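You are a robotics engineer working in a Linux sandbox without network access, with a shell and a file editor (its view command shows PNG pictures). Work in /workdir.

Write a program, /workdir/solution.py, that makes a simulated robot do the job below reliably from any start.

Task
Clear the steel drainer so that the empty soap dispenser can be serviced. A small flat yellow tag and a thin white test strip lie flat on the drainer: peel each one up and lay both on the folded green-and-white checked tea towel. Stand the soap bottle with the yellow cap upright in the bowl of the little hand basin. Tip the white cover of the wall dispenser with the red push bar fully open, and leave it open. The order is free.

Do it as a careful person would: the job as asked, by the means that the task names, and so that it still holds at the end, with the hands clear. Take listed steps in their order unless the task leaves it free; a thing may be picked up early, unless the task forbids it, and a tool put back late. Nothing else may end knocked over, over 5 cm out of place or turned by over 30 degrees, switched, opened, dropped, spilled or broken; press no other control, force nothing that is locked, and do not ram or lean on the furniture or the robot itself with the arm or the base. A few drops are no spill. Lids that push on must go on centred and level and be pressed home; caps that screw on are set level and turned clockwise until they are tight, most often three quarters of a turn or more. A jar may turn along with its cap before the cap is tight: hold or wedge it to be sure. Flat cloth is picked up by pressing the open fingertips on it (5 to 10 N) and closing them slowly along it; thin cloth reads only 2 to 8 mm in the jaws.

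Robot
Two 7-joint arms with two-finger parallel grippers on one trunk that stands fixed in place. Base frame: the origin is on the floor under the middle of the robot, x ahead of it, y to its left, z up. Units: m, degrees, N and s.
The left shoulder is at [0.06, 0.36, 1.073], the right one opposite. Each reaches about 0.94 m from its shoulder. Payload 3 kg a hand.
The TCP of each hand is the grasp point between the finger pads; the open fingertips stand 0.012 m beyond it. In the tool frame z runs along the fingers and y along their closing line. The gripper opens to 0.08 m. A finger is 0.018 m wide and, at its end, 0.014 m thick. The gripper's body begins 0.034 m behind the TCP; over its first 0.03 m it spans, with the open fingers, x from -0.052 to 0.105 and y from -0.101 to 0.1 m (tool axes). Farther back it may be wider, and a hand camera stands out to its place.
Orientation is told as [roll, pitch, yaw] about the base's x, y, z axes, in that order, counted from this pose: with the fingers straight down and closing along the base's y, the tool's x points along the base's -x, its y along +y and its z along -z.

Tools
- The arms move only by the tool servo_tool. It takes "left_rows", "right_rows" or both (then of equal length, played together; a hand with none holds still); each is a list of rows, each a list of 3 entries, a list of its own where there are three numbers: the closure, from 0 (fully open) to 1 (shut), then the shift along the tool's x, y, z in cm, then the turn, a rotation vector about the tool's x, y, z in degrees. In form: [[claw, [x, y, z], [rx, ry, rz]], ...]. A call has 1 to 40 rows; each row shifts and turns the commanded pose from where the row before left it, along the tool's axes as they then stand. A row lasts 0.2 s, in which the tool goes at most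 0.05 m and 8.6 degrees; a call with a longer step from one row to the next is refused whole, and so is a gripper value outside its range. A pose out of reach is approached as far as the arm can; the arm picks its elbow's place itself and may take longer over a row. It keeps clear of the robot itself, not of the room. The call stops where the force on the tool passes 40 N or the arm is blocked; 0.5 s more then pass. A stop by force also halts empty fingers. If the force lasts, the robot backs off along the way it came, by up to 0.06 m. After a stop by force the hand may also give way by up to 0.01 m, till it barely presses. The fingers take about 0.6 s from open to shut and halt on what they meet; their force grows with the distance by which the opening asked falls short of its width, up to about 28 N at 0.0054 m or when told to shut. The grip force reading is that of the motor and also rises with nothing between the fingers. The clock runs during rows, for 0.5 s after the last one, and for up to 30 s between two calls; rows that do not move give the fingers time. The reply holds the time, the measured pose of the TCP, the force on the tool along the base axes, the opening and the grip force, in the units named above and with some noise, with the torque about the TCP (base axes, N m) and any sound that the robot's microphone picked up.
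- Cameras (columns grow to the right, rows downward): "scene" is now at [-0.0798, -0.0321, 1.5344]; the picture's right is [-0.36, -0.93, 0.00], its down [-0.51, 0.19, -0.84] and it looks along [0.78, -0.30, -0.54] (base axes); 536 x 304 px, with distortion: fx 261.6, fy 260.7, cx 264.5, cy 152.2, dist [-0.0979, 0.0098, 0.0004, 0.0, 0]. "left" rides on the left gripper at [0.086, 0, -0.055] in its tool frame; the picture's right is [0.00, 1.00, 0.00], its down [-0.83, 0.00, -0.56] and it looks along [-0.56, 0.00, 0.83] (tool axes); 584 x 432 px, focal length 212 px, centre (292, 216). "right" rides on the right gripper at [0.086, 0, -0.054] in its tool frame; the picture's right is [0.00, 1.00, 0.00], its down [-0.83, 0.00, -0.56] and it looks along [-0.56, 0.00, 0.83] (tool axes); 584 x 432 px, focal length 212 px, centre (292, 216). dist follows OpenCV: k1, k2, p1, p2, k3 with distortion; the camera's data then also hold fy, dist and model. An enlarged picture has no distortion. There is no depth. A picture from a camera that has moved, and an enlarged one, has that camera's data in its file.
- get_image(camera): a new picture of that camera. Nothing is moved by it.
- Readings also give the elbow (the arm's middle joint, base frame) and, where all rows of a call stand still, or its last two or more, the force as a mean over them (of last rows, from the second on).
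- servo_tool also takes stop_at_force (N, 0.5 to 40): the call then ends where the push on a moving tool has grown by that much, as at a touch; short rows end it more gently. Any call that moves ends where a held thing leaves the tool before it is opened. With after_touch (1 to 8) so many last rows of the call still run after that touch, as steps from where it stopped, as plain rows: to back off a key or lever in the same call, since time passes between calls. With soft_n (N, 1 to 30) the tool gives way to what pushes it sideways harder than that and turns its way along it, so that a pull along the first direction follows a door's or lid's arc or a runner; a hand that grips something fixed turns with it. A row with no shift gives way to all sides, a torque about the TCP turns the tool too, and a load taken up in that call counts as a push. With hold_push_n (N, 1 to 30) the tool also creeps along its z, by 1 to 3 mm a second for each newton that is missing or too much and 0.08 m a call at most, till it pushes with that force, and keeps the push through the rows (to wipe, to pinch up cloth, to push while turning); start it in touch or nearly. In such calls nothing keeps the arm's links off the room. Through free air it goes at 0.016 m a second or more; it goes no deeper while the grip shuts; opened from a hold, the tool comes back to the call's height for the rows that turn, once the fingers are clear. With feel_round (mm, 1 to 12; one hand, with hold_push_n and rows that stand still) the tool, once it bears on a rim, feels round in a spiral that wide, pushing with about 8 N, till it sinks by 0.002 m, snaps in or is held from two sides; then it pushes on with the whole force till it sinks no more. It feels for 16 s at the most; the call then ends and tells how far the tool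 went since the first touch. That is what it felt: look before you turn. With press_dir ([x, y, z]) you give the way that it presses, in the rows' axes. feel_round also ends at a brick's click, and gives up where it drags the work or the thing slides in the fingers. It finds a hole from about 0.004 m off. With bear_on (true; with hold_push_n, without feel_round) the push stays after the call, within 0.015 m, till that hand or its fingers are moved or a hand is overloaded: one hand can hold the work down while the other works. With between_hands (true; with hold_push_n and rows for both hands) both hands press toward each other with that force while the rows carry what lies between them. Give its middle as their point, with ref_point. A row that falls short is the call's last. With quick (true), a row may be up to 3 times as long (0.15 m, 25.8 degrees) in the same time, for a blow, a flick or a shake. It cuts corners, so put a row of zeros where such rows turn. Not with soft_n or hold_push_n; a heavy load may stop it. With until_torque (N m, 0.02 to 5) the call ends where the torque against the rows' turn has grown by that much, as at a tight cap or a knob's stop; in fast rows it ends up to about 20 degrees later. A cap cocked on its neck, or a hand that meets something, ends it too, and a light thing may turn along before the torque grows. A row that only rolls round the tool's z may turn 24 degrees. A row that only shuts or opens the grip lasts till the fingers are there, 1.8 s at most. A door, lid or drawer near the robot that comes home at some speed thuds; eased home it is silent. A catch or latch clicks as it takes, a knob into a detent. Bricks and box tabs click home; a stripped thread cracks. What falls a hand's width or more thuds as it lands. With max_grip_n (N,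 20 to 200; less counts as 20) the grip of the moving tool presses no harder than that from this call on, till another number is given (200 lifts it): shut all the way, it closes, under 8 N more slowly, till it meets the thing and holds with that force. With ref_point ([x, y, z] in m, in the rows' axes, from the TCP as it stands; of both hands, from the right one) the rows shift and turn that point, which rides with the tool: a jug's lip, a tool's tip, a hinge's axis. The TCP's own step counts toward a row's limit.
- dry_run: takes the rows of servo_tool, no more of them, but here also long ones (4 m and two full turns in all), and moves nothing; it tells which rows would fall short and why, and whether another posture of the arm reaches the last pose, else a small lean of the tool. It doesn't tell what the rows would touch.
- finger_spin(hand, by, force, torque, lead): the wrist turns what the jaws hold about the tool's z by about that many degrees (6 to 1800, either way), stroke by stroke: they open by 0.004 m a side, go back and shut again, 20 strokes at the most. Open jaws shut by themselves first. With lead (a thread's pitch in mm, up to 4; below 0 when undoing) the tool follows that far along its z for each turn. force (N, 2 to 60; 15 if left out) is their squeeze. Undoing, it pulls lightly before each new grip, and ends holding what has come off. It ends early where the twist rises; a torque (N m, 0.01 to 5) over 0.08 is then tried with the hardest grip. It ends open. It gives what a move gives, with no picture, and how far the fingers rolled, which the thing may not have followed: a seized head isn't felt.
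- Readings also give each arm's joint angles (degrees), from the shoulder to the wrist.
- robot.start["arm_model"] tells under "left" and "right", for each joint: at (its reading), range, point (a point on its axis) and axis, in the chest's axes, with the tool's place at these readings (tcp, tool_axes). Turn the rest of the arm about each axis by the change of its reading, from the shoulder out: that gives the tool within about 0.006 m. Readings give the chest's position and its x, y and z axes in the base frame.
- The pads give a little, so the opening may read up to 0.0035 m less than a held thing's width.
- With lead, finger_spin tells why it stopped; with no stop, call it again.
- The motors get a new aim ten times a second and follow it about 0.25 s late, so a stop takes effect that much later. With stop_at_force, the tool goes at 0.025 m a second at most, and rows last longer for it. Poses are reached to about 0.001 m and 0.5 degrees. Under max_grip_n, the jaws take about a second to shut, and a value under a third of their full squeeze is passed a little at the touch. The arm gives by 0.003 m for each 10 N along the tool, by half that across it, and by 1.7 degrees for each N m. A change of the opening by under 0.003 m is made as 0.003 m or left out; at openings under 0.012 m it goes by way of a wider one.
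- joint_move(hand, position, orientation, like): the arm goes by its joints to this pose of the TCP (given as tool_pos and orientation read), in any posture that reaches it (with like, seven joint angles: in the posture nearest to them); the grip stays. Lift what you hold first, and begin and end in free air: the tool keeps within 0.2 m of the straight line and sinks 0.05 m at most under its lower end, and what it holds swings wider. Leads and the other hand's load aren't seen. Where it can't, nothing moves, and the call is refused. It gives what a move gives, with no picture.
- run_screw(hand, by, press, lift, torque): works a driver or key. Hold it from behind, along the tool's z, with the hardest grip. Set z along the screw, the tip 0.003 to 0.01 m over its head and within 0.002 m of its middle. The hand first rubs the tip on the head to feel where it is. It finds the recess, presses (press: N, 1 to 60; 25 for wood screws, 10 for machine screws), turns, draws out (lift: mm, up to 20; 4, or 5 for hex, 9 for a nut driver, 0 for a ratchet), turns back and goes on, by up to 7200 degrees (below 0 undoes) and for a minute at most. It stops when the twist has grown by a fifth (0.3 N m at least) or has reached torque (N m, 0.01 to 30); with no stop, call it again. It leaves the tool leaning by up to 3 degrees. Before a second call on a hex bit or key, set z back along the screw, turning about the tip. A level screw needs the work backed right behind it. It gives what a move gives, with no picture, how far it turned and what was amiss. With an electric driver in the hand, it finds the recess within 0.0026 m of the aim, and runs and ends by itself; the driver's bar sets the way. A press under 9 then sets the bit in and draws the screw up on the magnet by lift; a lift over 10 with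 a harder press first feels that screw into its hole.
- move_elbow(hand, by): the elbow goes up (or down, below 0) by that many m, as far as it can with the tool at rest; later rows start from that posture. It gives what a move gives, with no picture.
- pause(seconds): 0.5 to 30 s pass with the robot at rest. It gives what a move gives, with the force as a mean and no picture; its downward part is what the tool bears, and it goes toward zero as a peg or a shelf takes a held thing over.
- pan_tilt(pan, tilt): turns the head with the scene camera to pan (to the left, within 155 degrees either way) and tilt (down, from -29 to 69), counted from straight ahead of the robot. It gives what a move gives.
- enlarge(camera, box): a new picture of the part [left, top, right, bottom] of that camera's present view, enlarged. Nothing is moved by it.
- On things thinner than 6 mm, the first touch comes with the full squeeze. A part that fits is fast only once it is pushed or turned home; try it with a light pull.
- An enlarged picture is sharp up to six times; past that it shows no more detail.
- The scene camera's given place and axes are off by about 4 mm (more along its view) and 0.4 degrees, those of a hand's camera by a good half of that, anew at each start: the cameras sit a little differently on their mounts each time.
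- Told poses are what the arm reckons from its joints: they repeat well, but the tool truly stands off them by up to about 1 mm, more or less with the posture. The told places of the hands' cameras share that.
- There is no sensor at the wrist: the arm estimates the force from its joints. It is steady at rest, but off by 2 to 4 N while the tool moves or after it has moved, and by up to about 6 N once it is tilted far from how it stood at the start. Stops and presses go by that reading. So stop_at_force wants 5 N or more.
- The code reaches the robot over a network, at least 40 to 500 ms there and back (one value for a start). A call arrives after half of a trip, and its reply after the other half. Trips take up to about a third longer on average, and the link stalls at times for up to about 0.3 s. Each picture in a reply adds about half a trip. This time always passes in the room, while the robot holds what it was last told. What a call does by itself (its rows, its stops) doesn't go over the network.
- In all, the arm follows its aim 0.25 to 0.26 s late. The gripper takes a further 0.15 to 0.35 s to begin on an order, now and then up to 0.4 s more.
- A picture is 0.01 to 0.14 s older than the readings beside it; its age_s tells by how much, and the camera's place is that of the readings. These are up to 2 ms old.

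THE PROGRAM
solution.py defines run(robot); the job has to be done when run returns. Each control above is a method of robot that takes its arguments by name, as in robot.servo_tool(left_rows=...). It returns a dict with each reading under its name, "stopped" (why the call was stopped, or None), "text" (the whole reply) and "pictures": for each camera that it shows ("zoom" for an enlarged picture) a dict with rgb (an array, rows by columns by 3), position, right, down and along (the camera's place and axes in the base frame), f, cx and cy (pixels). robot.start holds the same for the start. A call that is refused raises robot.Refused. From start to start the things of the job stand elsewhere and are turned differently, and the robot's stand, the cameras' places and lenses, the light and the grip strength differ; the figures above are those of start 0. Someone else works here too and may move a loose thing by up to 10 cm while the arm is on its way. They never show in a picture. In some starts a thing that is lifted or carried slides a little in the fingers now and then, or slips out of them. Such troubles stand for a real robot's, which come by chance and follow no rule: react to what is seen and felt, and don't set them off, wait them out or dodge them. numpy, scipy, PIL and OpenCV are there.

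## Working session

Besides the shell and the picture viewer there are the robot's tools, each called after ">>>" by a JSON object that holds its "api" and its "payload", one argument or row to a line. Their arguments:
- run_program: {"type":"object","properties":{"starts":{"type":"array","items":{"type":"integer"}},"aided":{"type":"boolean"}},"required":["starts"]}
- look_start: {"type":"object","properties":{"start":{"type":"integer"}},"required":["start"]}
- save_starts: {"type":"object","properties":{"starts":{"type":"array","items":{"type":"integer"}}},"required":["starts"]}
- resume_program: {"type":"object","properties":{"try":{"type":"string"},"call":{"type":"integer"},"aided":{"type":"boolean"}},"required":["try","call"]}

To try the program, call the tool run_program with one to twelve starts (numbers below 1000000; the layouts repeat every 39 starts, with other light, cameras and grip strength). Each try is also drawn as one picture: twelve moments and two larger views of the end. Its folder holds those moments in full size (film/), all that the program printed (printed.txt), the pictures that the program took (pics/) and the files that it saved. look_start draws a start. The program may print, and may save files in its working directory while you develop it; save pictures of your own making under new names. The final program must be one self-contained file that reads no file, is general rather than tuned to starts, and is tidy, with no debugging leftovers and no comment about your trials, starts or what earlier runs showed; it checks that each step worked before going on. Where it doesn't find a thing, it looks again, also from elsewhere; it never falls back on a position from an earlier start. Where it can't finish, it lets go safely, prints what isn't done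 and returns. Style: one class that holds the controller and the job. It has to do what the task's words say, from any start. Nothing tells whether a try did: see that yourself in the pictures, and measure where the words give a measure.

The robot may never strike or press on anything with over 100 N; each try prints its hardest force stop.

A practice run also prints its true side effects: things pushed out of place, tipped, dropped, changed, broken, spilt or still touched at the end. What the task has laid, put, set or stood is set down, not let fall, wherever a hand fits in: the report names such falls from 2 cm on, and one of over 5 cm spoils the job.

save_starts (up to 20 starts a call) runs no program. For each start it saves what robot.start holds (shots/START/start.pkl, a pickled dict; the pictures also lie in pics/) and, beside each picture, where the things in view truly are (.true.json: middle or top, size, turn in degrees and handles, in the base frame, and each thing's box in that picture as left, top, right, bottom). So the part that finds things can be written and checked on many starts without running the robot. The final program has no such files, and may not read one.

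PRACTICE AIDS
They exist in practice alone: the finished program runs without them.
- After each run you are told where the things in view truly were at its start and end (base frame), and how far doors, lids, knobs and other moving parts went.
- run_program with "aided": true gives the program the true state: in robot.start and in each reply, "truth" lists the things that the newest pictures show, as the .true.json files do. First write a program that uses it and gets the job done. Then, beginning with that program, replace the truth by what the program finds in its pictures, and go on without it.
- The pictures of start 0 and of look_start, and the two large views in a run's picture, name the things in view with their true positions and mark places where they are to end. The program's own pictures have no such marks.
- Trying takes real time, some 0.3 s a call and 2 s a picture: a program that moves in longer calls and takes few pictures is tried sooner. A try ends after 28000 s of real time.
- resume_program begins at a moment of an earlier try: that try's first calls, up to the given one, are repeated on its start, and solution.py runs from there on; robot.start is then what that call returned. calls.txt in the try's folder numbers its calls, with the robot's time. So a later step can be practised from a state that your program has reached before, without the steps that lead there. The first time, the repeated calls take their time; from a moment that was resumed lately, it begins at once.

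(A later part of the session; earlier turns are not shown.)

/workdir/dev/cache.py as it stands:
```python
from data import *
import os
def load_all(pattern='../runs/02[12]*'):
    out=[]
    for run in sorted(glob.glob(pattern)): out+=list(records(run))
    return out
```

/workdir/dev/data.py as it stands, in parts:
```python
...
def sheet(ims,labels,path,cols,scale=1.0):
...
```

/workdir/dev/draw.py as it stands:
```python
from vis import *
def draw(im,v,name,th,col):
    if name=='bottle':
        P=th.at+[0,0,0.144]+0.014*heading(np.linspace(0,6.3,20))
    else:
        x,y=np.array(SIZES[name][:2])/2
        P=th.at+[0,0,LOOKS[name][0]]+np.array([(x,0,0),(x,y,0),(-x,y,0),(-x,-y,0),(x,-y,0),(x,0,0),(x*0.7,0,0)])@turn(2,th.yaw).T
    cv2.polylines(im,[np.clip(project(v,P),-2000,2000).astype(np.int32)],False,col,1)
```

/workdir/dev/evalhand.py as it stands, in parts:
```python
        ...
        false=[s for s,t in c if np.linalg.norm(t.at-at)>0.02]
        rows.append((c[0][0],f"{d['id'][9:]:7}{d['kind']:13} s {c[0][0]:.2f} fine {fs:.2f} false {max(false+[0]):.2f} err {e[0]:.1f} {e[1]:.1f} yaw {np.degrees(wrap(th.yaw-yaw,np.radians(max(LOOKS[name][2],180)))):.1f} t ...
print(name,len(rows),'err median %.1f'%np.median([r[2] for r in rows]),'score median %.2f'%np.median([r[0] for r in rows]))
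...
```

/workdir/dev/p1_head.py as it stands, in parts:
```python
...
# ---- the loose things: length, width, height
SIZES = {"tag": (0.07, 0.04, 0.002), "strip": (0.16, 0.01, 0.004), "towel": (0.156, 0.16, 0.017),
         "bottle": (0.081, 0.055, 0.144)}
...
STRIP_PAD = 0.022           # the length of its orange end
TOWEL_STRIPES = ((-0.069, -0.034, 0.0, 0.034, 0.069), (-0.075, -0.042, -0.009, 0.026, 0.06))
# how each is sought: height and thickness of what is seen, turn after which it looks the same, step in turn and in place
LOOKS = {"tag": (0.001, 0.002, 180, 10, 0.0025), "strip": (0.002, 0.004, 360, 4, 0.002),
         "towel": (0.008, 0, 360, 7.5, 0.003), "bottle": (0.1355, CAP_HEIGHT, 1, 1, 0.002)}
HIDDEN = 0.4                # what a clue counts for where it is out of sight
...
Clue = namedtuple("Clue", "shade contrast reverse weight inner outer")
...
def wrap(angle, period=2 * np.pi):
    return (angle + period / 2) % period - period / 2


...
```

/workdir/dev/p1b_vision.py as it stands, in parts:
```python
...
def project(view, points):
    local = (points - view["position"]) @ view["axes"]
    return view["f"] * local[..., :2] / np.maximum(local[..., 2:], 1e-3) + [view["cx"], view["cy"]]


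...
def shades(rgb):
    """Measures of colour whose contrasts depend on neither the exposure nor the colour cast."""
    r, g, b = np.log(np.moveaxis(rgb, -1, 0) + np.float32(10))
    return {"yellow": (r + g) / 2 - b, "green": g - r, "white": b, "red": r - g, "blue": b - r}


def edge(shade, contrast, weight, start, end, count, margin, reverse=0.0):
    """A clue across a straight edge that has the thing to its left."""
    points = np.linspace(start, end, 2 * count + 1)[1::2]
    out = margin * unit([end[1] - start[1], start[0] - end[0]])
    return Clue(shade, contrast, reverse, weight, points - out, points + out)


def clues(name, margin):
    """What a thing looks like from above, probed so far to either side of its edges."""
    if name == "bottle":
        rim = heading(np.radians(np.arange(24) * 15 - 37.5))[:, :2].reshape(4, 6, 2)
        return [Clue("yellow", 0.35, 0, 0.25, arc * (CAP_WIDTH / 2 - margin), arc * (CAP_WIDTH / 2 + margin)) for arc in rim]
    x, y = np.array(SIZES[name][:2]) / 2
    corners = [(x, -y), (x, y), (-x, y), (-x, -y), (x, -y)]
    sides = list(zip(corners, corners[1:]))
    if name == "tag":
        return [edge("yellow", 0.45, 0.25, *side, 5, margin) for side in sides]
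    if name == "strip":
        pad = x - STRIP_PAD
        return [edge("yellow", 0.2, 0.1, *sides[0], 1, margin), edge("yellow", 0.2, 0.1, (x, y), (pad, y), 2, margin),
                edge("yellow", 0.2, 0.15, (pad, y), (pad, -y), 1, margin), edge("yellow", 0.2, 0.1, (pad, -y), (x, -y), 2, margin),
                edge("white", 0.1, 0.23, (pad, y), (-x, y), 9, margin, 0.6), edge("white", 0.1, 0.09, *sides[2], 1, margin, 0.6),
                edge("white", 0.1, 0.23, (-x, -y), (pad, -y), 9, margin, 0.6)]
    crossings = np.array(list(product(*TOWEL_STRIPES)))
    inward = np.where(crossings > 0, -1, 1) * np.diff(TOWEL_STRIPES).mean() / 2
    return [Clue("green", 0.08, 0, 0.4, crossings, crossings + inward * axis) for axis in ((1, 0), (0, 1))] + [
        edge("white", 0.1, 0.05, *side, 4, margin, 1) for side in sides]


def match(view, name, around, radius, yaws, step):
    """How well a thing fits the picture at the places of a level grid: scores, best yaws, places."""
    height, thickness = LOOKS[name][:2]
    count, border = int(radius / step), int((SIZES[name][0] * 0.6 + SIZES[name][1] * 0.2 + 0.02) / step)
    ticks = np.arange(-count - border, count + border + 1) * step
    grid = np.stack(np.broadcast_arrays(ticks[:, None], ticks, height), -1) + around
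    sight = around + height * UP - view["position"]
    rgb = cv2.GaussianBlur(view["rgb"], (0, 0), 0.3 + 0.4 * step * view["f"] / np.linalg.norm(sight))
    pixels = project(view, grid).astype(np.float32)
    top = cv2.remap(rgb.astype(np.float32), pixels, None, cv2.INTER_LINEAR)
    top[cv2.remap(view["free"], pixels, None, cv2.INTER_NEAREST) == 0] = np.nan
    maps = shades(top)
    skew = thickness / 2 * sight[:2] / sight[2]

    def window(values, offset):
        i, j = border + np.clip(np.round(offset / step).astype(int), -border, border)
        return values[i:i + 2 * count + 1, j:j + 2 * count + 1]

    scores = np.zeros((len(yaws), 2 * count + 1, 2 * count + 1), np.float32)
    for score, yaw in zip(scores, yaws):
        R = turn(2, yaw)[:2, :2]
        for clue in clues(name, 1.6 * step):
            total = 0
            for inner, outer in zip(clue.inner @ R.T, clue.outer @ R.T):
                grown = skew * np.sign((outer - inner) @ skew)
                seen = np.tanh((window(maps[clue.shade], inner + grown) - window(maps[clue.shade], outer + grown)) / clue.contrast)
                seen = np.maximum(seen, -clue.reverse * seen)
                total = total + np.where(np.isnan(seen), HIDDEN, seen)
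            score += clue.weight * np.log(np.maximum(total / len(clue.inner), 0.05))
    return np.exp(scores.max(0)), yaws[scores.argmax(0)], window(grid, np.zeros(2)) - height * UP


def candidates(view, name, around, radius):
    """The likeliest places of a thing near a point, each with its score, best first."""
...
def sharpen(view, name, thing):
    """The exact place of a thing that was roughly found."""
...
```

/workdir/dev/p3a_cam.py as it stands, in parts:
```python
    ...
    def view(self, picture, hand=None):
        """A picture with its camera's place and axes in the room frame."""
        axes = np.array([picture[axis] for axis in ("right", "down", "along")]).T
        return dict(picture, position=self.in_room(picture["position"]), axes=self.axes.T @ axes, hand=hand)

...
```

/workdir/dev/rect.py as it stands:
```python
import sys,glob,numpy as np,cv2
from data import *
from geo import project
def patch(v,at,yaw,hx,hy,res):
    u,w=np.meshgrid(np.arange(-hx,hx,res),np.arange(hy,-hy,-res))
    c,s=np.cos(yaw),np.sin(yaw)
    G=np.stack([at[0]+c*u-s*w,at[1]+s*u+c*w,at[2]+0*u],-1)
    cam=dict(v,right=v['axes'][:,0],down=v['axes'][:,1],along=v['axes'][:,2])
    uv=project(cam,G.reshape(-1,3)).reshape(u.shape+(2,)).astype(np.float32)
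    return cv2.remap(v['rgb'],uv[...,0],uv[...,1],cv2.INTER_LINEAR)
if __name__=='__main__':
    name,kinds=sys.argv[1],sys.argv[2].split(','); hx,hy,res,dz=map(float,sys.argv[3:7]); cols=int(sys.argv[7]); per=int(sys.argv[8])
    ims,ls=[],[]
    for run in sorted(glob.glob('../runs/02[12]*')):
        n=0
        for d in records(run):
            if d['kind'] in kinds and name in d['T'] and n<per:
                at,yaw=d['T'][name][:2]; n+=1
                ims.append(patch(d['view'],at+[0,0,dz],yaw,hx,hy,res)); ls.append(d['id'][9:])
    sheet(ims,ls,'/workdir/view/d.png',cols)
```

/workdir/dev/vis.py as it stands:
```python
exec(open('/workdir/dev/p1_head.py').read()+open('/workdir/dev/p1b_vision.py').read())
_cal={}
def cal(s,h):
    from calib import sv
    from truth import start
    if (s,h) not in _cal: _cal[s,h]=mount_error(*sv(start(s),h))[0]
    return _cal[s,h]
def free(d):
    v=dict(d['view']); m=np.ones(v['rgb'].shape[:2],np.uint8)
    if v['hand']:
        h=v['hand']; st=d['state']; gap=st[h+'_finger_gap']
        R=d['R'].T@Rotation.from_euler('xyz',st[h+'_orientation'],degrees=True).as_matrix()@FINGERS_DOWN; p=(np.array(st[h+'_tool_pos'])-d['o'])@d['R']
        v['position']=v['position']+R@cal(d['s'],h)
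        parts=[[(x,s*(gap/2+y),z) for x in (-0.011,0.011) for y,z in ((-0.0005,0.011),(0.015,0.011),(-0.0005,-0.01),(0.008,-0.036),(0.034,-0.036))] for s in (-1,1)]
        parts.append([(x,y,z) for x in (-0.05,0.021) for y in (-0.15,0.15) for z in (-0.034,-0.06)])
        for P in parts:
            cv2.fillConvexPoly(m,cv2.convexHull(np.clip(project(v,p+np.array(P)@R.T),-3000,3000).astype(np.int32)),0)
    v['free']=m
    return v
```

View /workdir/view/a.png

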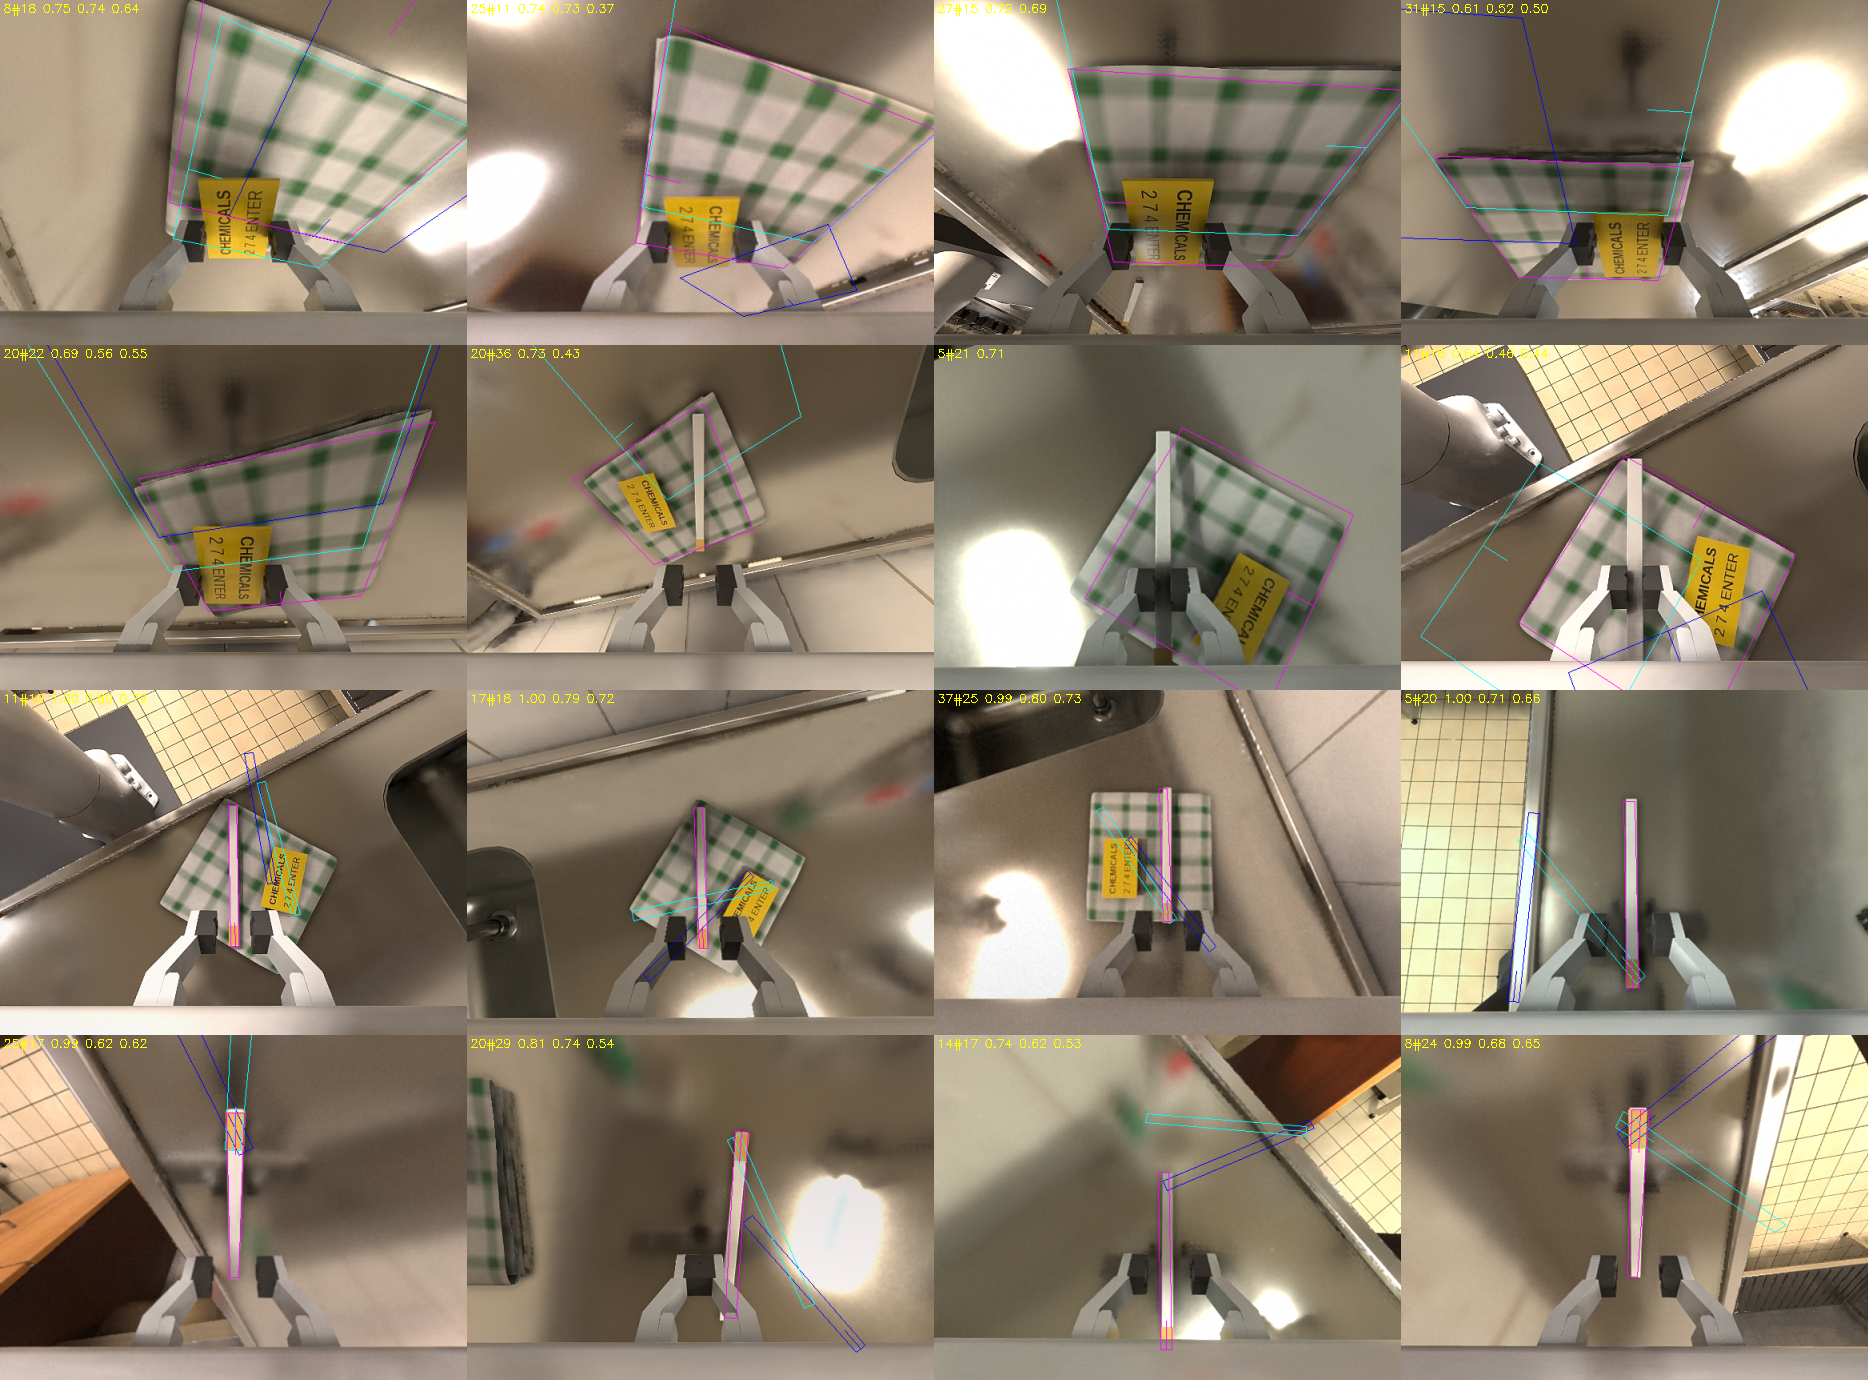

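```bash
cd /workdir/dev; python - <<'EOF'
s=open('p1b_vision.py').read()
old=s[s.index('    if name == "strip":\n        pad'):s.index('    crossings =')]
new='''    if name == "strip":
        pad, half = x - STRIP_PAD, -STRIP_PAD / 2
        tip = [(pad, -y), (x, -y), (x, y), (pad, y), (pad, -y)]
        shaft = [(pad, y), (half, y), (-x, y), (-x, -y), (half, -y), (pad, -y)]
        return ([edge("yellow", 0.2, 0.1, a, b, 2, margin) for a, b in zip(tip, tip[1:])]
                + [edge("white", 0.1, 0.12, a, b, count, margin, 0.7) for a, b, count in zip(shaft, shaft[1:], (6, 6, 2, 6, 6))])
'''
s=s.replace(old,new)
s=s.replace('''                seen = np.maximum(seen, -clue.reverse * seen)
                total = total + np.where(np.isnan(seen), HIDDEN, seen)
            score += clue.weight * np.log(np.maximum(total / len(clue.inner), 0.05))''','''                total, hidden = total + np.where(np.isnan(seen), 0, seen), hidden + np.isnan(seen)
            total = np.maximum(total, -clue.reverse * total) + HIDDEN * hidden
            score += clue.weight * np.log(np.maximum(total / len(clue.inner), 0.05))''').replace("            total = 0\n","            total, hidden = np.float32(0), np.float32(0)\n")
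s=s.replace('''    maps = shades(top)
''','''    maps = shades(top)
    maps["green"][maps["yellow"] > 0.9] = np.nan        # the tag hides the towel's check
''')
s=s.replace('''Clue("green", 0.08, 0, 0.4,''','''Clue("green", 0.08, 0, 0.36,''').replace('''edge("white", 0.1, 0.05, *side, 4, margin, 1)''','''edge("white", 0.08, 0.07, *side, 6, margin, 1)''')
open('p1b_vision.py','w').write(s)
EOF
cat > evalscene.py <<'EOF'
import sys,time
from cache import *
from vis import *
name=sys.argv[1]; pat=sys.argv[2] if len(sys.argv)>2 else '../runs/02[12]*'
rows={}
last={}
for d in load_all(pat):
    if d['view']['hand'] or name not in d['T']: continue
    at,yaw=d['T'][name][:2]; v=free(d); t0=time.time()
    px=project(v,at+[0,0,LOOKS[name][0]])
    if not(10<px[0]<526 and 10<px[1]<296): continue
    if d['kind']=='drainer':
        key=(d['s'],tuple(at.round(2)))
        if key in last or at[1]<0.17: continue
        last[key]=1
        c=[k for x in np.linspace(-0.56,-0.12,3) for y in np.linspace(0.28,0.7,3) for k in candidates(v,name,np.array([x,y,at[2]]),0.115)]
    else: c=candidates(v,name,at+[0.01,0.01,0],0.1)
    c.sort(key=lambda k:-k[0])
    near=lambda t:np.linalg.norm(t.at-at)<0.03 and (name!='strip' or abs(wrap(t.yaw-yaw))<0.2)
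    tr=[k for k in c if near(k[1])]; fa=[k for k in c if not near(k[1])]
    ts=tr[0][0] if tr else 0; fs=fa[0][0] if fa else 0
    e=np.zeros(3); f2=0
    if tr: th,f2=sharpen(v,name,tr[0][1]); e=(th.at-at)*1000
    ff=sharpen(v,name,fa[0][1])[1] if fa else 0
    rows.setdefault(d['kind']+(' on towel' if at[2]>0.92 else ''),[]).append((ts,f"  {d['id'][9:]:7} s {ts:.2f} fine {f2:.2f} false {fs:.2f} fine {ff:.2f} at {((fa[0][1].at-at)*100).round()[:2] if fa else ''} err {e[0]:.0f} {e[1]:.0f} t {time.time()-t0:.1f}",np.hypot(*e[:2]),fs,ts-fs))
for kind,R in rows.items():
    print(name,kind,len(R),'err median %.1f'%np.median([r[2] for r in R]),'score median %.2f'%np.median([r[0] for r in R]),'false median %.2f'%np.median([r[3] for r in R]))
    show=set()
    for k,sg in ((0,1),(2,-1),(3,-1),(4,1)): show|=set(r[1] for r in sorted(R,key=lambda r:sg*r[k])[:2])
    print('\n'.join(sorted(show)))
EOF
export OMP_NUM_THREADS=1; (python evalscene.py tag; python evalscene.py bottle;python evalscene.py towel) > /tmp/a.txt 2>&1 & python evalhand.py strip; python evalhand.py towel; python evalscene.py strip;  wait; cat /tmp/a.txt
```

```text
strip 42 err median 1.3 score median 0.99
1#18   look strip    s 0.87 fine 0.81 false 0.69 err 1.7 0.3 yaw -1.0 t 0.3
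11#17  look strip    s 0.84 fine 0.83 false 0.66 err 0.4 -1.2 yaw 0.2 t 0.3
14#17  look strip    s 0.74 fine 0.74 false 0.54 err 1.7 -0.8 yaw 0.2 t 0.3
17#16  look strip    s 0.87 fine 0.81 false 0.59 err 0.9 1.2 yaw -0.4 t 0.3
2#17   look strip    s 0.96 fine 0.71 false 0.48 err -0.9 0.4 yaw 1.0 t 0.3
20#29  after strip   s 0.76 fine 0.73 false 0.65 err 1.1 0.0 yaw 0.4 t 0.8
20#34  look strip    s 0.95 fine 0.91 false 0.57 err 2.4 -0.0 yaw 0.4 t 0.6
25#17  look strip    s 0.98 fine 0.68 false 0.56 err -3.0 0.3 yaw -0.8 t 0.3
37#22  look strip    s 0.99 fine 0.86 false 0.66 err -1.4 -1.6 yaw -0.8 t 0.4
37#23  look strip    s 1.00 fine 0.91 false 0.69 err -0.7 -0.9 yaw -0.8 t 0.3
37#25  after strip   s 0.98 fine 0.91 false 0.68 err -1.4 -1.4 yaw -0.4 t 0.3
5#20   look strip    s 1.00 fine 0.94 false 0.68 err 0.7 -0.4 yaw 0.2 t 0.3
8#23   look strip    s 0.97 fine 0.82 false 0.63 err -0.0 2.3 yaw -0.4 t 0.3
8#24   look strip    s 0.97 fine 0.72 false 0.58 err 1.5 1.0 yaw 0.4 t 0.3
towel 55 err median 8.6 score median 0.72
11#18  look towel    s 0.63 fine 0.61 false 0.47 err -1.0 0.4 yaw -1.0 t 0.3
20#29  after strip   s 0.51 fine 0.50 false 0.40 err -3.1 -5.1 yaw 90.0 t 0.2
20#35  look towel    s 0.56 fine 0.59 false 0.50 err 0.6 -18.5 yaw 178.5 t 0.2
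20#36  after strip   s 0.66 fine 0.70 false 0.57 err 0.6 -16.6 yaw -178.5 t 0.2
25#11  look towel    s 0.69 fine 0.74 false 0.69 err -2.5 2.2 yaw 0.5 t 0.2
25#12  after tag     s 0.74 fine 0.80 false 0.73 err -2.9 1.4 yaw 0.5 t 0.2
27#16  after tag     s 0.85 fine 0.83 false 0.70 err -0.7 -16.9 yaw -180.0 t 0.2
31#15  look towel    s 0.59 fine 0.61 false 0.51 err 2.8 -5.8 yaw -2.0 t 0.5
8#18   look towel    s 0.72 fine 0.70 false 0.72 err 37.0 -1.9 yaw -3.5 t 0.2
9#11   look towel    s 0.60 fine 0.62 false 0.50 err 1.0 -14.0 yaw -179.0 t 0.2
strip drainer 14 err median 7.0 score median 0.85 false median 0.63
  17#1    s 0.83 fine 0.74 false 0.55 fine 0.28 at [42.  1.] err 11 1 t 2.7
  2#1     s 0.68 fine 0.59 false 0.70 fine 0.43 at [ 20. -10.] err -10 -0 t 2.4
  37#1    s 0.71 fine 0.58 false 0.67 fine 0.39 at [ 29. -15.] err -2 -2 t 2.3
  8#1     s 0.85 fine 0.73 false 0.75 fine 0.52 at [45. -6.] err -4 -2 t 2.6
  9#1     s 0.85 fine 0.72 false 0.72 fine 0.46 at [26. 39.] err -3 -3 t 2.3
strip drainer on towel 13 err median 9.9 score median 0.83 false median 0.57
  14#20   s 0.74 fine 0.51 false 0.69 fine 0.46 at [-7. -5.] err -9 -4 t 3.3
  17#19   s 0.86 fine 0.59 false 0.52 fine 0.34 at [-3. -5.] err 18 6 t 2.4
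  2#21    s 0.77 fine 0.50 false 0.49 fine 0.27 at [-2.  5.] err -11 0 t 2.2
  20#37   s 0.79 fine 0.54 false 0.63 fine 0.37 at [-0. -3.] err 7 7 t 2.9
  25#20   s 0.87 fine 0.55 false 0.50 fine 0.32 at [-4.  0.] err -15 -7 t 2.5
  31#24   s 0.88 fine 0.68 false 0.71 fine 0.48 at [-7.  5.] err -4 6 t 2.6
strip towel on towel 28 err median 10.1 score median 0.95 false median 0.54
  14#21   s 0.95 fine 0.66 false 0.69 fine 0.52 at [-6. -6.] err -10 -9 t 0.7
  14#26   s 0.95 fine 0.69 false 0.68 fine 0.53 at [-6. -6.] err -10 -9 t 0.6
  2#22    s 0.87 fine 0.63 false 0.54 fine 0.30 at [-2.  5.] err -21 -2 t 0.3
  2#27    s 0.86 fine 0.67 false 0.59 fine 0.31 at [-2.  5.] err -21 -2 t 0.3
strip towel 3 err median 6.7 score median 0.80 false median 0.55
  31#18   s 0.80 fine 0.71 false 0.55 fine 0.31 at [ 7. 10.] err -5 4 t 0.3
  31#2    s 0.78 fine 0.69 false 0.56 fine 0.34 at [ 7. 10.] err -5 5 t 0.3
  31#8    s 0.80 fine 0.71 false 0.53 fine 0.33 at [ 7. 10.] err -5 4 t 0.3
tag drainer 15 err median 9.7 score median 0.88 false median 0.58
  2#1     s 0.80 fine 0.59 false 0.72 fine 0.41 at [ 6. -5.] err -13 3 t 0.2
  25#1    s 0.86 fine 0.55 false 0.71 fine 0.35 at [-13.  16.] err -10 2 t 0.2
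  37#1    s 0.49 fine 0.30 false 0.46 fine 0.22 at [ 4. 11.] err -9 -11 t 0.6
  37#12   s 0.63 fine 0.34 false 0.46 fine 0.26 at [3. 3.] err 3 -9 t 0.5
tag drainer on towel 14 err median 10.8 score median 0.79 false median 0.15
  1#14    s 0.74 fine 0.43 false 0.23 fine 0.17 at [-3.  2.] err -11 -1 t 0.2
  2#14    s 0.51 fine 0.27 false 0.13 fine 0.11 at [-51. -21.] err -22 -1 t 0.2
  27#17   s 0.89 fine 0.62 false 0.27 fine 0.22 at [1. 3.] err 1 6 t 0.3
  37#19   s 0.72 fine 0.35 false 0.14 fine 0.14 at [-45. -44.] err -4 -10 t 0.3
  8#20    s 0.78 fine 0.49 false 0.20 fine 0.16 at [-3.  1.] err -13 -7 t 0.3
tag towel on towel 43 err median 10.4 score median 0.96 false median 0.14
  11#14   s 0.99 fine 0.95 false 0.40 fine 0.40 at [11. 11.] err -5 -2 t 0.0
  11#21   s 0.99 fine 0.95 false 0.40 fine 0.40 at [10. 11.] err -4 -2 t 0.0
  2#15    s 0.87 fine 0.68 false 0.09 fine 0.08 at [-1.  9.] err -19 -2 t 0.0
  2#22    s 0.87 fine 0.70 false 0.14 fine 0.10 at [-5. 10.] err -19 -2 t 0.0
tag towel 1 err median 28.0 score median 0.68 false median 0.31
  37#13   s 0.68 fine 0.62 false 0.31 fine 0.36 at [-9. -9.] err 23 17 t 0.2
bottle drainer 14 err median 8.2 score median 0.87 false median 0.69
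  11#1    s 0.85 fine 0.42 false 0.82 fine 0.58 at [-35.  -5.] err 1 5 t 0.1
  14#1    s 0.74 fine 0.44 false 0.68 fine 0.39 at [-23. -15.] err -11 -0 t 0.1
  17#1    s 0.88 fine 0.55 false 0.59 fine 0.30 at [-22.  -5.] err 17 4 t 0.1
  27#1    s 0.86 fine 0.48 false 0.66 fine 0.36 at [-23.  -9.] err 15 14 t 0.1
  37#1    s 0.55 fine 0.28 false 0.61 fine 0.33 at [-20.  -9.] err 3 -5 t 0.1
  8#1     s 0.86 fine 0.50 false 0.79 fine 0.46 at [-26.   3.] err -6 -2 t 0.1
bottle basin 58 err median 7.6 score median 0.96 false median 0.32
  17#14   s 0.95 fine 0.89 false 0.13 fine 0.09 at [-6.  3.] err 17 -5 t 0.0
  17#8    s 0.95 fine 0.87 false 0.23 fine 0.14 at [ 5. -1.] err 17 -5 t 0.0
  27#19   s 0.91 fine 0.88 false 0.36 fine 0.17 at [ 3. -3.] err 11 4 t 0.1
  27#26   s 0.91 fine 0.88 false 0.40 fine 0.20 at [ 2. -3.] err 11 4 t 0.1
  31#19   s 0.97 fine 0.87 false 0.41 fine 0.21 at [ 1. -4.] err -1 5 t 0.0
  31#9    s 0.97 fine 0.87 false 0.40 fine 0.19 at [ 1. -3.] err -1 5 t 0.0
  9#15    s 0.88 fine 0.79 false 0.32 fine 0.27 at [-3.  0.] err 1 1 t 0.0
  9#22    s 0.88 fine 0.81 false 0.32 fine 0.28 at [-3.  0.] err 1 1 t 0.0
bottle towel 6 err median 7.2 score median 0.95 false median 0.40
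  17#2    s 0.99 fine 0.72 false 0.40 fine 0.40 at [ 6. -9.] err 14 2 t 0.0
  2#2     s 0.91 fine 0.40 false 0.40 fine 0.40 at [ 6. -4.] err -12 1 t 0.0
  37#2    s 0.78 fine 0.51 false 0.40 fine 0.40 at [-9. -7.] err -3 -7 t 0.0
towel drainer 13 err median 15.4 score median 0.54 false median 0.38
  14#1    s 0.74 fine 0.77 false 0.58 fine 0.60 at [4. 1.] err -8 -2 t 1.7
  2#1     s 0.35 fine 0.39 false 0.36 fine 0.34 at [-33. -25.] err -23 -8 t 1.7
  20#1    s 0.41 fine 0.45 false 0.37 fine 0.46 at [5. 1.] err 14 -25 t 1.5
  27#1    s 0.70 fine 0.84 false 0.58 fine 0.51 at [0. 4.] err 5 15 t 1.6
  37#1    s 0.40 fine 0.45 false 0.35 fine 0.39 at [-4.  1.] err 8 -12 t 1.6
towel towel 72 err median 13.6 score median 0.68 false median 0.33
  17#2    s 0.00 fine 0.00 false 0.76 fine 0.66 at [3. 0.] err 0 0 t 0.2
  17#7    s 0.00 fine 0.00 false 0.76 fine 0.67 at [3. 0.] err 0 0 t 0.2
  27#25   s 0.65 fine 0.72 false 0.41 fine 0.44 at [-8.  4.] err -11 20 t 0.2
  27#30   s 0.65 fine 0.72 false 0.39 fine 0.44 at [-8.  4.] err -11 20 t 0.2
```

```bash
cd /workdir/dev; python - <<'EOF'
s=open('p1b_vision.py').read()
old=s[s.index('    crossings ='):s.index('def match(')]
s=s.replace(old,'\n\n').rstrip('\n')+'\n'
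old=s[s.index('    x, y = np.array(SIZES[name][:2]) / 2'):s.index('def match(')]
new='''    if name == "towel":
        cells = np.array(list(product(np.arange(-1.5, 2), repeat=2))) * CHECK
        return [Clue("green", 0.07, 0, 0.25, cells + CHECK / 2 * np.array(side), cells)
                for side in ((1, 0), (0, 1), (-1, 0), (0, -1))]
    x, y = np.array(SIZES[name][:2]) / 2
    if name == "tag":
        corners = [(x, -y), (x, y), (-x, y), (-x, -y), (x, -y)]
        return [edge("yellow", 0.45, 0.25, a, b, 5, margin) for a, b in zip(corners, corners[1:])]
    pad, half = x - STRIP_PAD, -STRIP_PAD / 2
    tip = [(pad, -y), (x, -y), (x, y), (pad, y), (pad, -y)]
    shaft = [(pad, y), (half, y), (-x, y), (-x, -y), (half, -y), (pad, -y)]
    return ([edge("yellow", 0.2, 0.1, a, b, 2, margin) for a, b in zip(tip, tip[1:])]
            + [edge("white", 0.1, 0.12, a, b, count, margin, 0.7) for a, b, count in zip(shaft, shaft[1:], (6, 6, 2, 6, 6))])


'''
s=s.replace(old,new)
open('p1b_vision.py','w').write(s)
s=open('p1_head.py').read()
s=s.replace('''TOWEL_STRIPES = ((-0.069, -0.034, 0.0, 0.034, 0.069), (-0.075, -0.042, -0.009, 0.026, 0.06))''','CHECK = 0.034               # from one green stripe of the towel to the next; there are five each way')
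s=s.replace('"towel": (0.008, 0, 360, 7.5, 0.003)','"towel": (0.008, 0, 90, 5, 0.003)').replace("(0.156, 0.16, 0.017)","(0.152, 0.152, 0.017)")
open('p1_head.py','w').write(s)
s=open('cache.py').read()
s=s.replace("    return out","""    for d in out:
        if 'towel' in d['T']:
            at,yaw,*r=d['T']['towel']; d['T']['towel']=(at-0.008*np.array([-np.sin(yaw),np.cos(yaw),0]),yaw,*r)
    return out""")
open('cache.py','w').write(s)
s=open('evalhand.py').read()
s=s.replace("np.radians(max(LOOKS[name][2],180))","np.radians(LOOKS[name][2])").replace("show=set()","rows=[r+(r[0]-r[3],) for r in rows]\nshow=set()").replace("(4,1))","(5,1))")
open('evalhand.py','w').write(s)
EOF
export OMP_NUM_THREADS=1; python evalscene.py towel > /tmp/a.txt 2>&1 & python evalhand.py towel;  wait; cat /tmp/a.txt
```

```text
towel 55 err median 2.5 score median 0.51
1#19   look towel    s 0.44 fine 0.51 false 0.43 err 1.0 -1.9 yaw -3.0 t 0.1
11#18  look towel    s 0.45 fine 0.46 false 0.45 err 8.5 -34.4 yaw -36.0 t 0.1
11#19  after strip   s 0.46 fine 0.47 false 0.46 err -42.7 4.9 yaw -12.0 t 0.1
20#16  after tag     s 0.45 fine 0.48 false 0.44 err 5.6 1.8 yaw -2.0 t 0.1
20#29  after strip   s 0.44 fine 0.45 false 0.44 err -9.5 -1.7 yaw -6.0 t 0.1
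27#15  look towel    s 0.51 fine 0.53 false 0.51 err -69.5 1.6 yaw -3.0 t 0.1
27#16  after tag     s 0.54 fine 0.63 false 0.54 err -0.5 -3.6 yaw 0.0 t 0.1
27#22  look towel    s 0.46 fine 0.46 false 0.46 err 48.9 -19.1 yaw 38.0 t 0.2
27#23  after strip   s 0.45 fine 0.50 false 0.42 err -3.0 -1.0 yaw -1.0 t 0.1
8#12   after tag     s 0.54 fine 0.56 false 0.52 err -0.2 1.7 yaw -1.0 t 0.1
8#18   look towel    s 0.54 fine 0.58 false 0.52 err 0.4 -1.9 yaw -1.0 t 0.1
towel drainer 13 err median 7.2 score median 0.35 false median 0.32
  17#1    s 0.31 fine 0.38 false 0.27 fine 0.33 at [4. 3.] err 18 6 t 0.5
  2#1     s 0.26 fine 0.44 false 0.34 fine 0.36 at [-33. -23.] err -2 -9 t 0.5
  20#1    s 0.31 fine 0.33 false 0.23 fine 0.26 at [0. 4.] err 11 -25 t 0.5
  27#1    s 0.38 fine 0.44 false 0.38 fine 0.43 at [1. 5.] err 4 19 t 0.5
  37#1    s 0.26 fine 0.31 false 0.31 fine 0.32 at [-25. -27.] err 3 -5 t 0.5
towel towel 72 err median 6.7 score median 0.49 false median 0.19
  14#14   s 0.00 fine 0.00 false 0.48 fine 0.52 at [-4. -1.] err 0 0 t 0.1
  14#21   s 0.00 fine 0.00 false 0.44 fine 0.45 at [-4. -1.] err 0 0 t 0.1
  17#2    s 0.52 fine 0.58 false 0.00 fine 0.00 at  err 19 6 t 0.1
  17#20   s 0.46 fine 0.51 false 0.00 fine 0.00 at  err 19 4 t 0.1
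  31#25   s 0.00 fine 0.00 false 0.51 fine 0.50 at [-3. -1.] err 0 0 t 0.1
  31#30   s 0.00 fine 0.00 false 0.49 fine 0.50 at [-3. -1.] err 0 0 t 0.1
```

```bash
cd /workdir/dev; python - <<'EOF'
from cache import *
from rect import patch
from vis import *
D=load_all()
H=[d for d in D if d['view']['hand'] and d['kind'] in('after tag','after strip','look towel') and 'towel' in d['T'] and np.linalg.norm(d['view']['position']-d['T']['towel'][0])<0.25]
P=np.array([patch(free(d),d['T']['towel'][0]+[0,0,0.008],d['T']['towel'][1],0.1,0.1,0.002) for d in H]).astype(np.float32)
P[P.sum(-1)==0]=np.nan
L=np.log(P+10); L[(L[...,0]+L[...,1])/2-L[...,2]>0.8]=np.nan
L-=np.nanmedian(L[:,20:80,20:80],(1,2))[:,None,None]
m=np.nanmedian(L,0)
np.set_printoptions(precision=0,suppress=True,linewidth=220)
ix=np.round(50+np.arange(-2,2.1,0.5)*17).astype(int)
for nm,f in (('g-r',m[...,1]-m[...,0]),('g-b',m[...,1]-m[...,2]),('r',m[...,0])):
    print(nm); print(100*f[np.ix_(ix,ix)])
EOF
```

```text
g-r
[[30.  4. 33.  3. 38.  3. 38.  2. 27.]
 [ 4. -1.  3. -3.  4. -1.  4. -2.  3.]
 [25.  3. 38.  2. 39.  3. 41.  4. 39.]
 [ 2. -3.  3. -3.  3. -3.  3. -3.  3.]
 [39.  2. 45.  4. 42.  3. 28.  3. 33.]
 [ 3. -2.  2. -2.  3. -2.  2. -2.  2.]
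 [34.  3. 35.  3. 39.  4. 36.  3. 33.]
 [ 2. -2.  3. -2. -1. -1.  2. -2.  3.]
 [19.  1. 35.  3. 38.  3. 27.  2. 31.]]
g-b
[[26.  4. 30.  2. 32.  4. 35.  1. 20.]
 [ 0. -4.  1. -4.  2. -5.  2. -3.  3.]
 [23.  1. 32.  1. 34.  1. 35.  2. 34.]
 [ 3. -3.  4. -3.  3. -4.  2. -2.  2.]
 [34.  3. 36.  3. 36.  4. 25.  1. 31.]
 [ 3. -2.  2. -4.  4. -4.  2. -3.  2.]
 [26.  2. 31.  2. 33.  3. 32.  1. 30.]
 [ 1. -2.  2. -1.  0.  3.  0. -2.  3.]
 [14.  2. 30.  2. 33.  2. 20.  2. 28.]]
r
[[-62.  -8. -73.  -5. -81. -12. -74.  -6. -53.]
 [ -8.  17.  -4.  17.  -9.  14.  -5.  15.  -1.]
 [-60. -15. -79.  -9. -87. -11. -85.  -7. -78.]
 [-11.  13. -14.   5. -20.  13. -15.  17. -11.]
 [-87.  -9. -93. -20. -97. -20. -75. -10. -76.]
 [-10.  15. -19.   6. -10.   9. -10.  14. -12.]
 [-72.  -8. -79. -13. -81. -13. -80. -10. -79.]
 [ -0.  14. -11.  13.  -9.  12. -13.  12. -13.]
 [-44.   2. -65.  -5. -75.  -5. -58.  -7. -61.]]
```

```bash
cd /workdir/dev; python - <<'EOF'
s=open('p1b_vision.py').read()
old=s[s.index('        cells = np.array'):s.index('    x, y = np.array(SIZES')]
s=s.replace(old,'''        spots = np.array(list(product(range(-2, 3), repeat=2))) * CHECK
        return [Clue("green", 0.13, 0, 0.5, spots, spots + CHECK / 2 * np.array(way)) for way in ((1, 1), (-1, -1))]
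''')
old=s[s.index('    top = cv2.remap'):s.index('    skew =')]
s=s.replace(old,'''    maps = shades(cv2.remap(rgb.astype(np.float32), pixels, None, cv2.INTER_LINEAR))
    maps["green"] = cv2.dilate(maps["green"], np.ones((3, 3)))      # the towel's check is wavy,
    maps["green"][maps["yellow"] > 0.9] = np.nan                    # and the tag may hide it
    for values in maps.values():
        values[cv2.remap(view["free"], pixels, None, cv2.INTER_NEAREST) == 0] = np.nan
''')
open('p1b_vision.py','w').write(s)
EOF
export OMP_NUM_THREADS=1; python evalscene.py towel > /tmp/a.txt 2>&1 & python evalhand.py towel;  wait; cat /tmp/a.txt
```

```text
towel 55 err median 3.3 score median 0.77
11#18  look towel    s 0.64 fine 0.64 false 0.40 err 1.1 -2.0 yaw -1.0 t 0.1
14#11  look towel    s 0.78 fine 0.78 false 0.69 err 3.1 -1.5 yaw 1.0 t 0.1
17#11  after tag     s 0.72 fine 0.73 false 0.00 err 1.5 -6.1 yaw 0.0 t 0.1
17#17  look towel    s 0.67 fine 0.71 false 0.42 err 2.4 -0.5 yaw -2.0 t 0.1
20#16  after tag     s 0.69 fine 0.70 false 0.65 err 5.6 1.8 yaw -3.0 t 0.1
20#29  after strip   s 0.50 fine 0.50 false 0.48 err 2.6 -2.3 yaw -3.0 t 0.1
25#11  look towel    s 0.78 fine 0.79 false 0.78 err -2.9 -31.8 yaw 0.0 t 0.1
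27#22  look towel    s 0.70 fine 0.69 false 0.43 err -3.0 -5.6 yaw -1.0 t 0.1
31#15  look towel    s 0.64 fine 0.67 false 0.35 err 3.6 -4.0 yaw -0.0 t 0.1
8#18   look towel    s 0.74 fine 0.76 false 0.74 err 33.9 -2.3 yaw -1.0 t 0.1
8#26   after strip   s 0.84 fine 0.83 false 0.70 err 1.9 0.9 yaw -3.0 t 0.1
towel drainer 13 err median 5.9 score median 0.65 false median 0.46
  17#1    s 0.59 fine 0.68 false 0.46 fine 0.55 at [4. 3.] err 20 7 t 0.4
  2#1     s 0.23 fine 0.29 false 0.33 fine 0.36 at [-33. -18.] err 5 9 t 0.4
  25#1    s 0.65 fine 0.73 false 0.56 fine 0.61 at [ 1. -4.] err -9 -5 t 0.4
  27#1    s 0.76 fine 0.87 false 0.63 fine 0.71 at [1. 5.] err 6 16 t 0.4
  31#1    s 0.72 fine 0.82 false 0.58 fine 0.65 at [-4.  2.] err 0 7 t 0.4
  37#1    s 0.44 fine 0.52 false 0.29 fine 0.42 at [-3.  1.] err 2 -1 t 0.4
towel towel 72 err median 6.4 score median 0.83 false median 0.00
  17#2    s 0.91 fine 0.92 false 0.00 fine 0.00 at  err 19 5 t 0.1
  17#7    s 0.90 fine 0.93 false 0.00 fine 0.00 at  err 19 6 t 0.1
  31#25   s 0.00 fine 0.00 false 0.81 fine 0.81 at [-3. -1.] err 0 0 t 0.1
  31#30   s 0.00 fine 0.00 false 0.80 fine 0.79 at [-3. -1.] err 0 0 t 0.1
```

```bash
cd /workdir/dev; python - <<'EOF'
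from cache import *
from draw import *
from rect import patch
D={d['id'][9:]:d for d in load_all()}
ims=[];ls=[]
for i in '31#25 2#1 37#1 25#11 8#18 20#16'.split():
    d=D[i]; v=free(d); im=v['rgb'].copy(); at,yaw=d['T']['towel'][:2]; c=candidates(v,'towel',at,0.13)
    for (s,t),col in list(zip(c,((255,0,255),(0,255,255),(0,0,255))))[::-1]: draw(im,v,'towel',t,col)
    ims.append(im); ls.append(i+' '+' '.join('%.2f'%s for s,_ in c))
    p=patch(v,at+[0,0,0.008],yaw,0.13,0.1,0.0005); g=shades(p)['green']; g=(g-np.median(g))*500+100
    for a in range(-2,3):
        for b in range(-2,3): cv2.circle(g,(260+68*a,200+68*b),2,255,-1)
    ims.append(g); ls.append('')
sheet(ims,ls,'/workdir/view/a.png',4,0.8)
EOF
```

```text
(no output)
```

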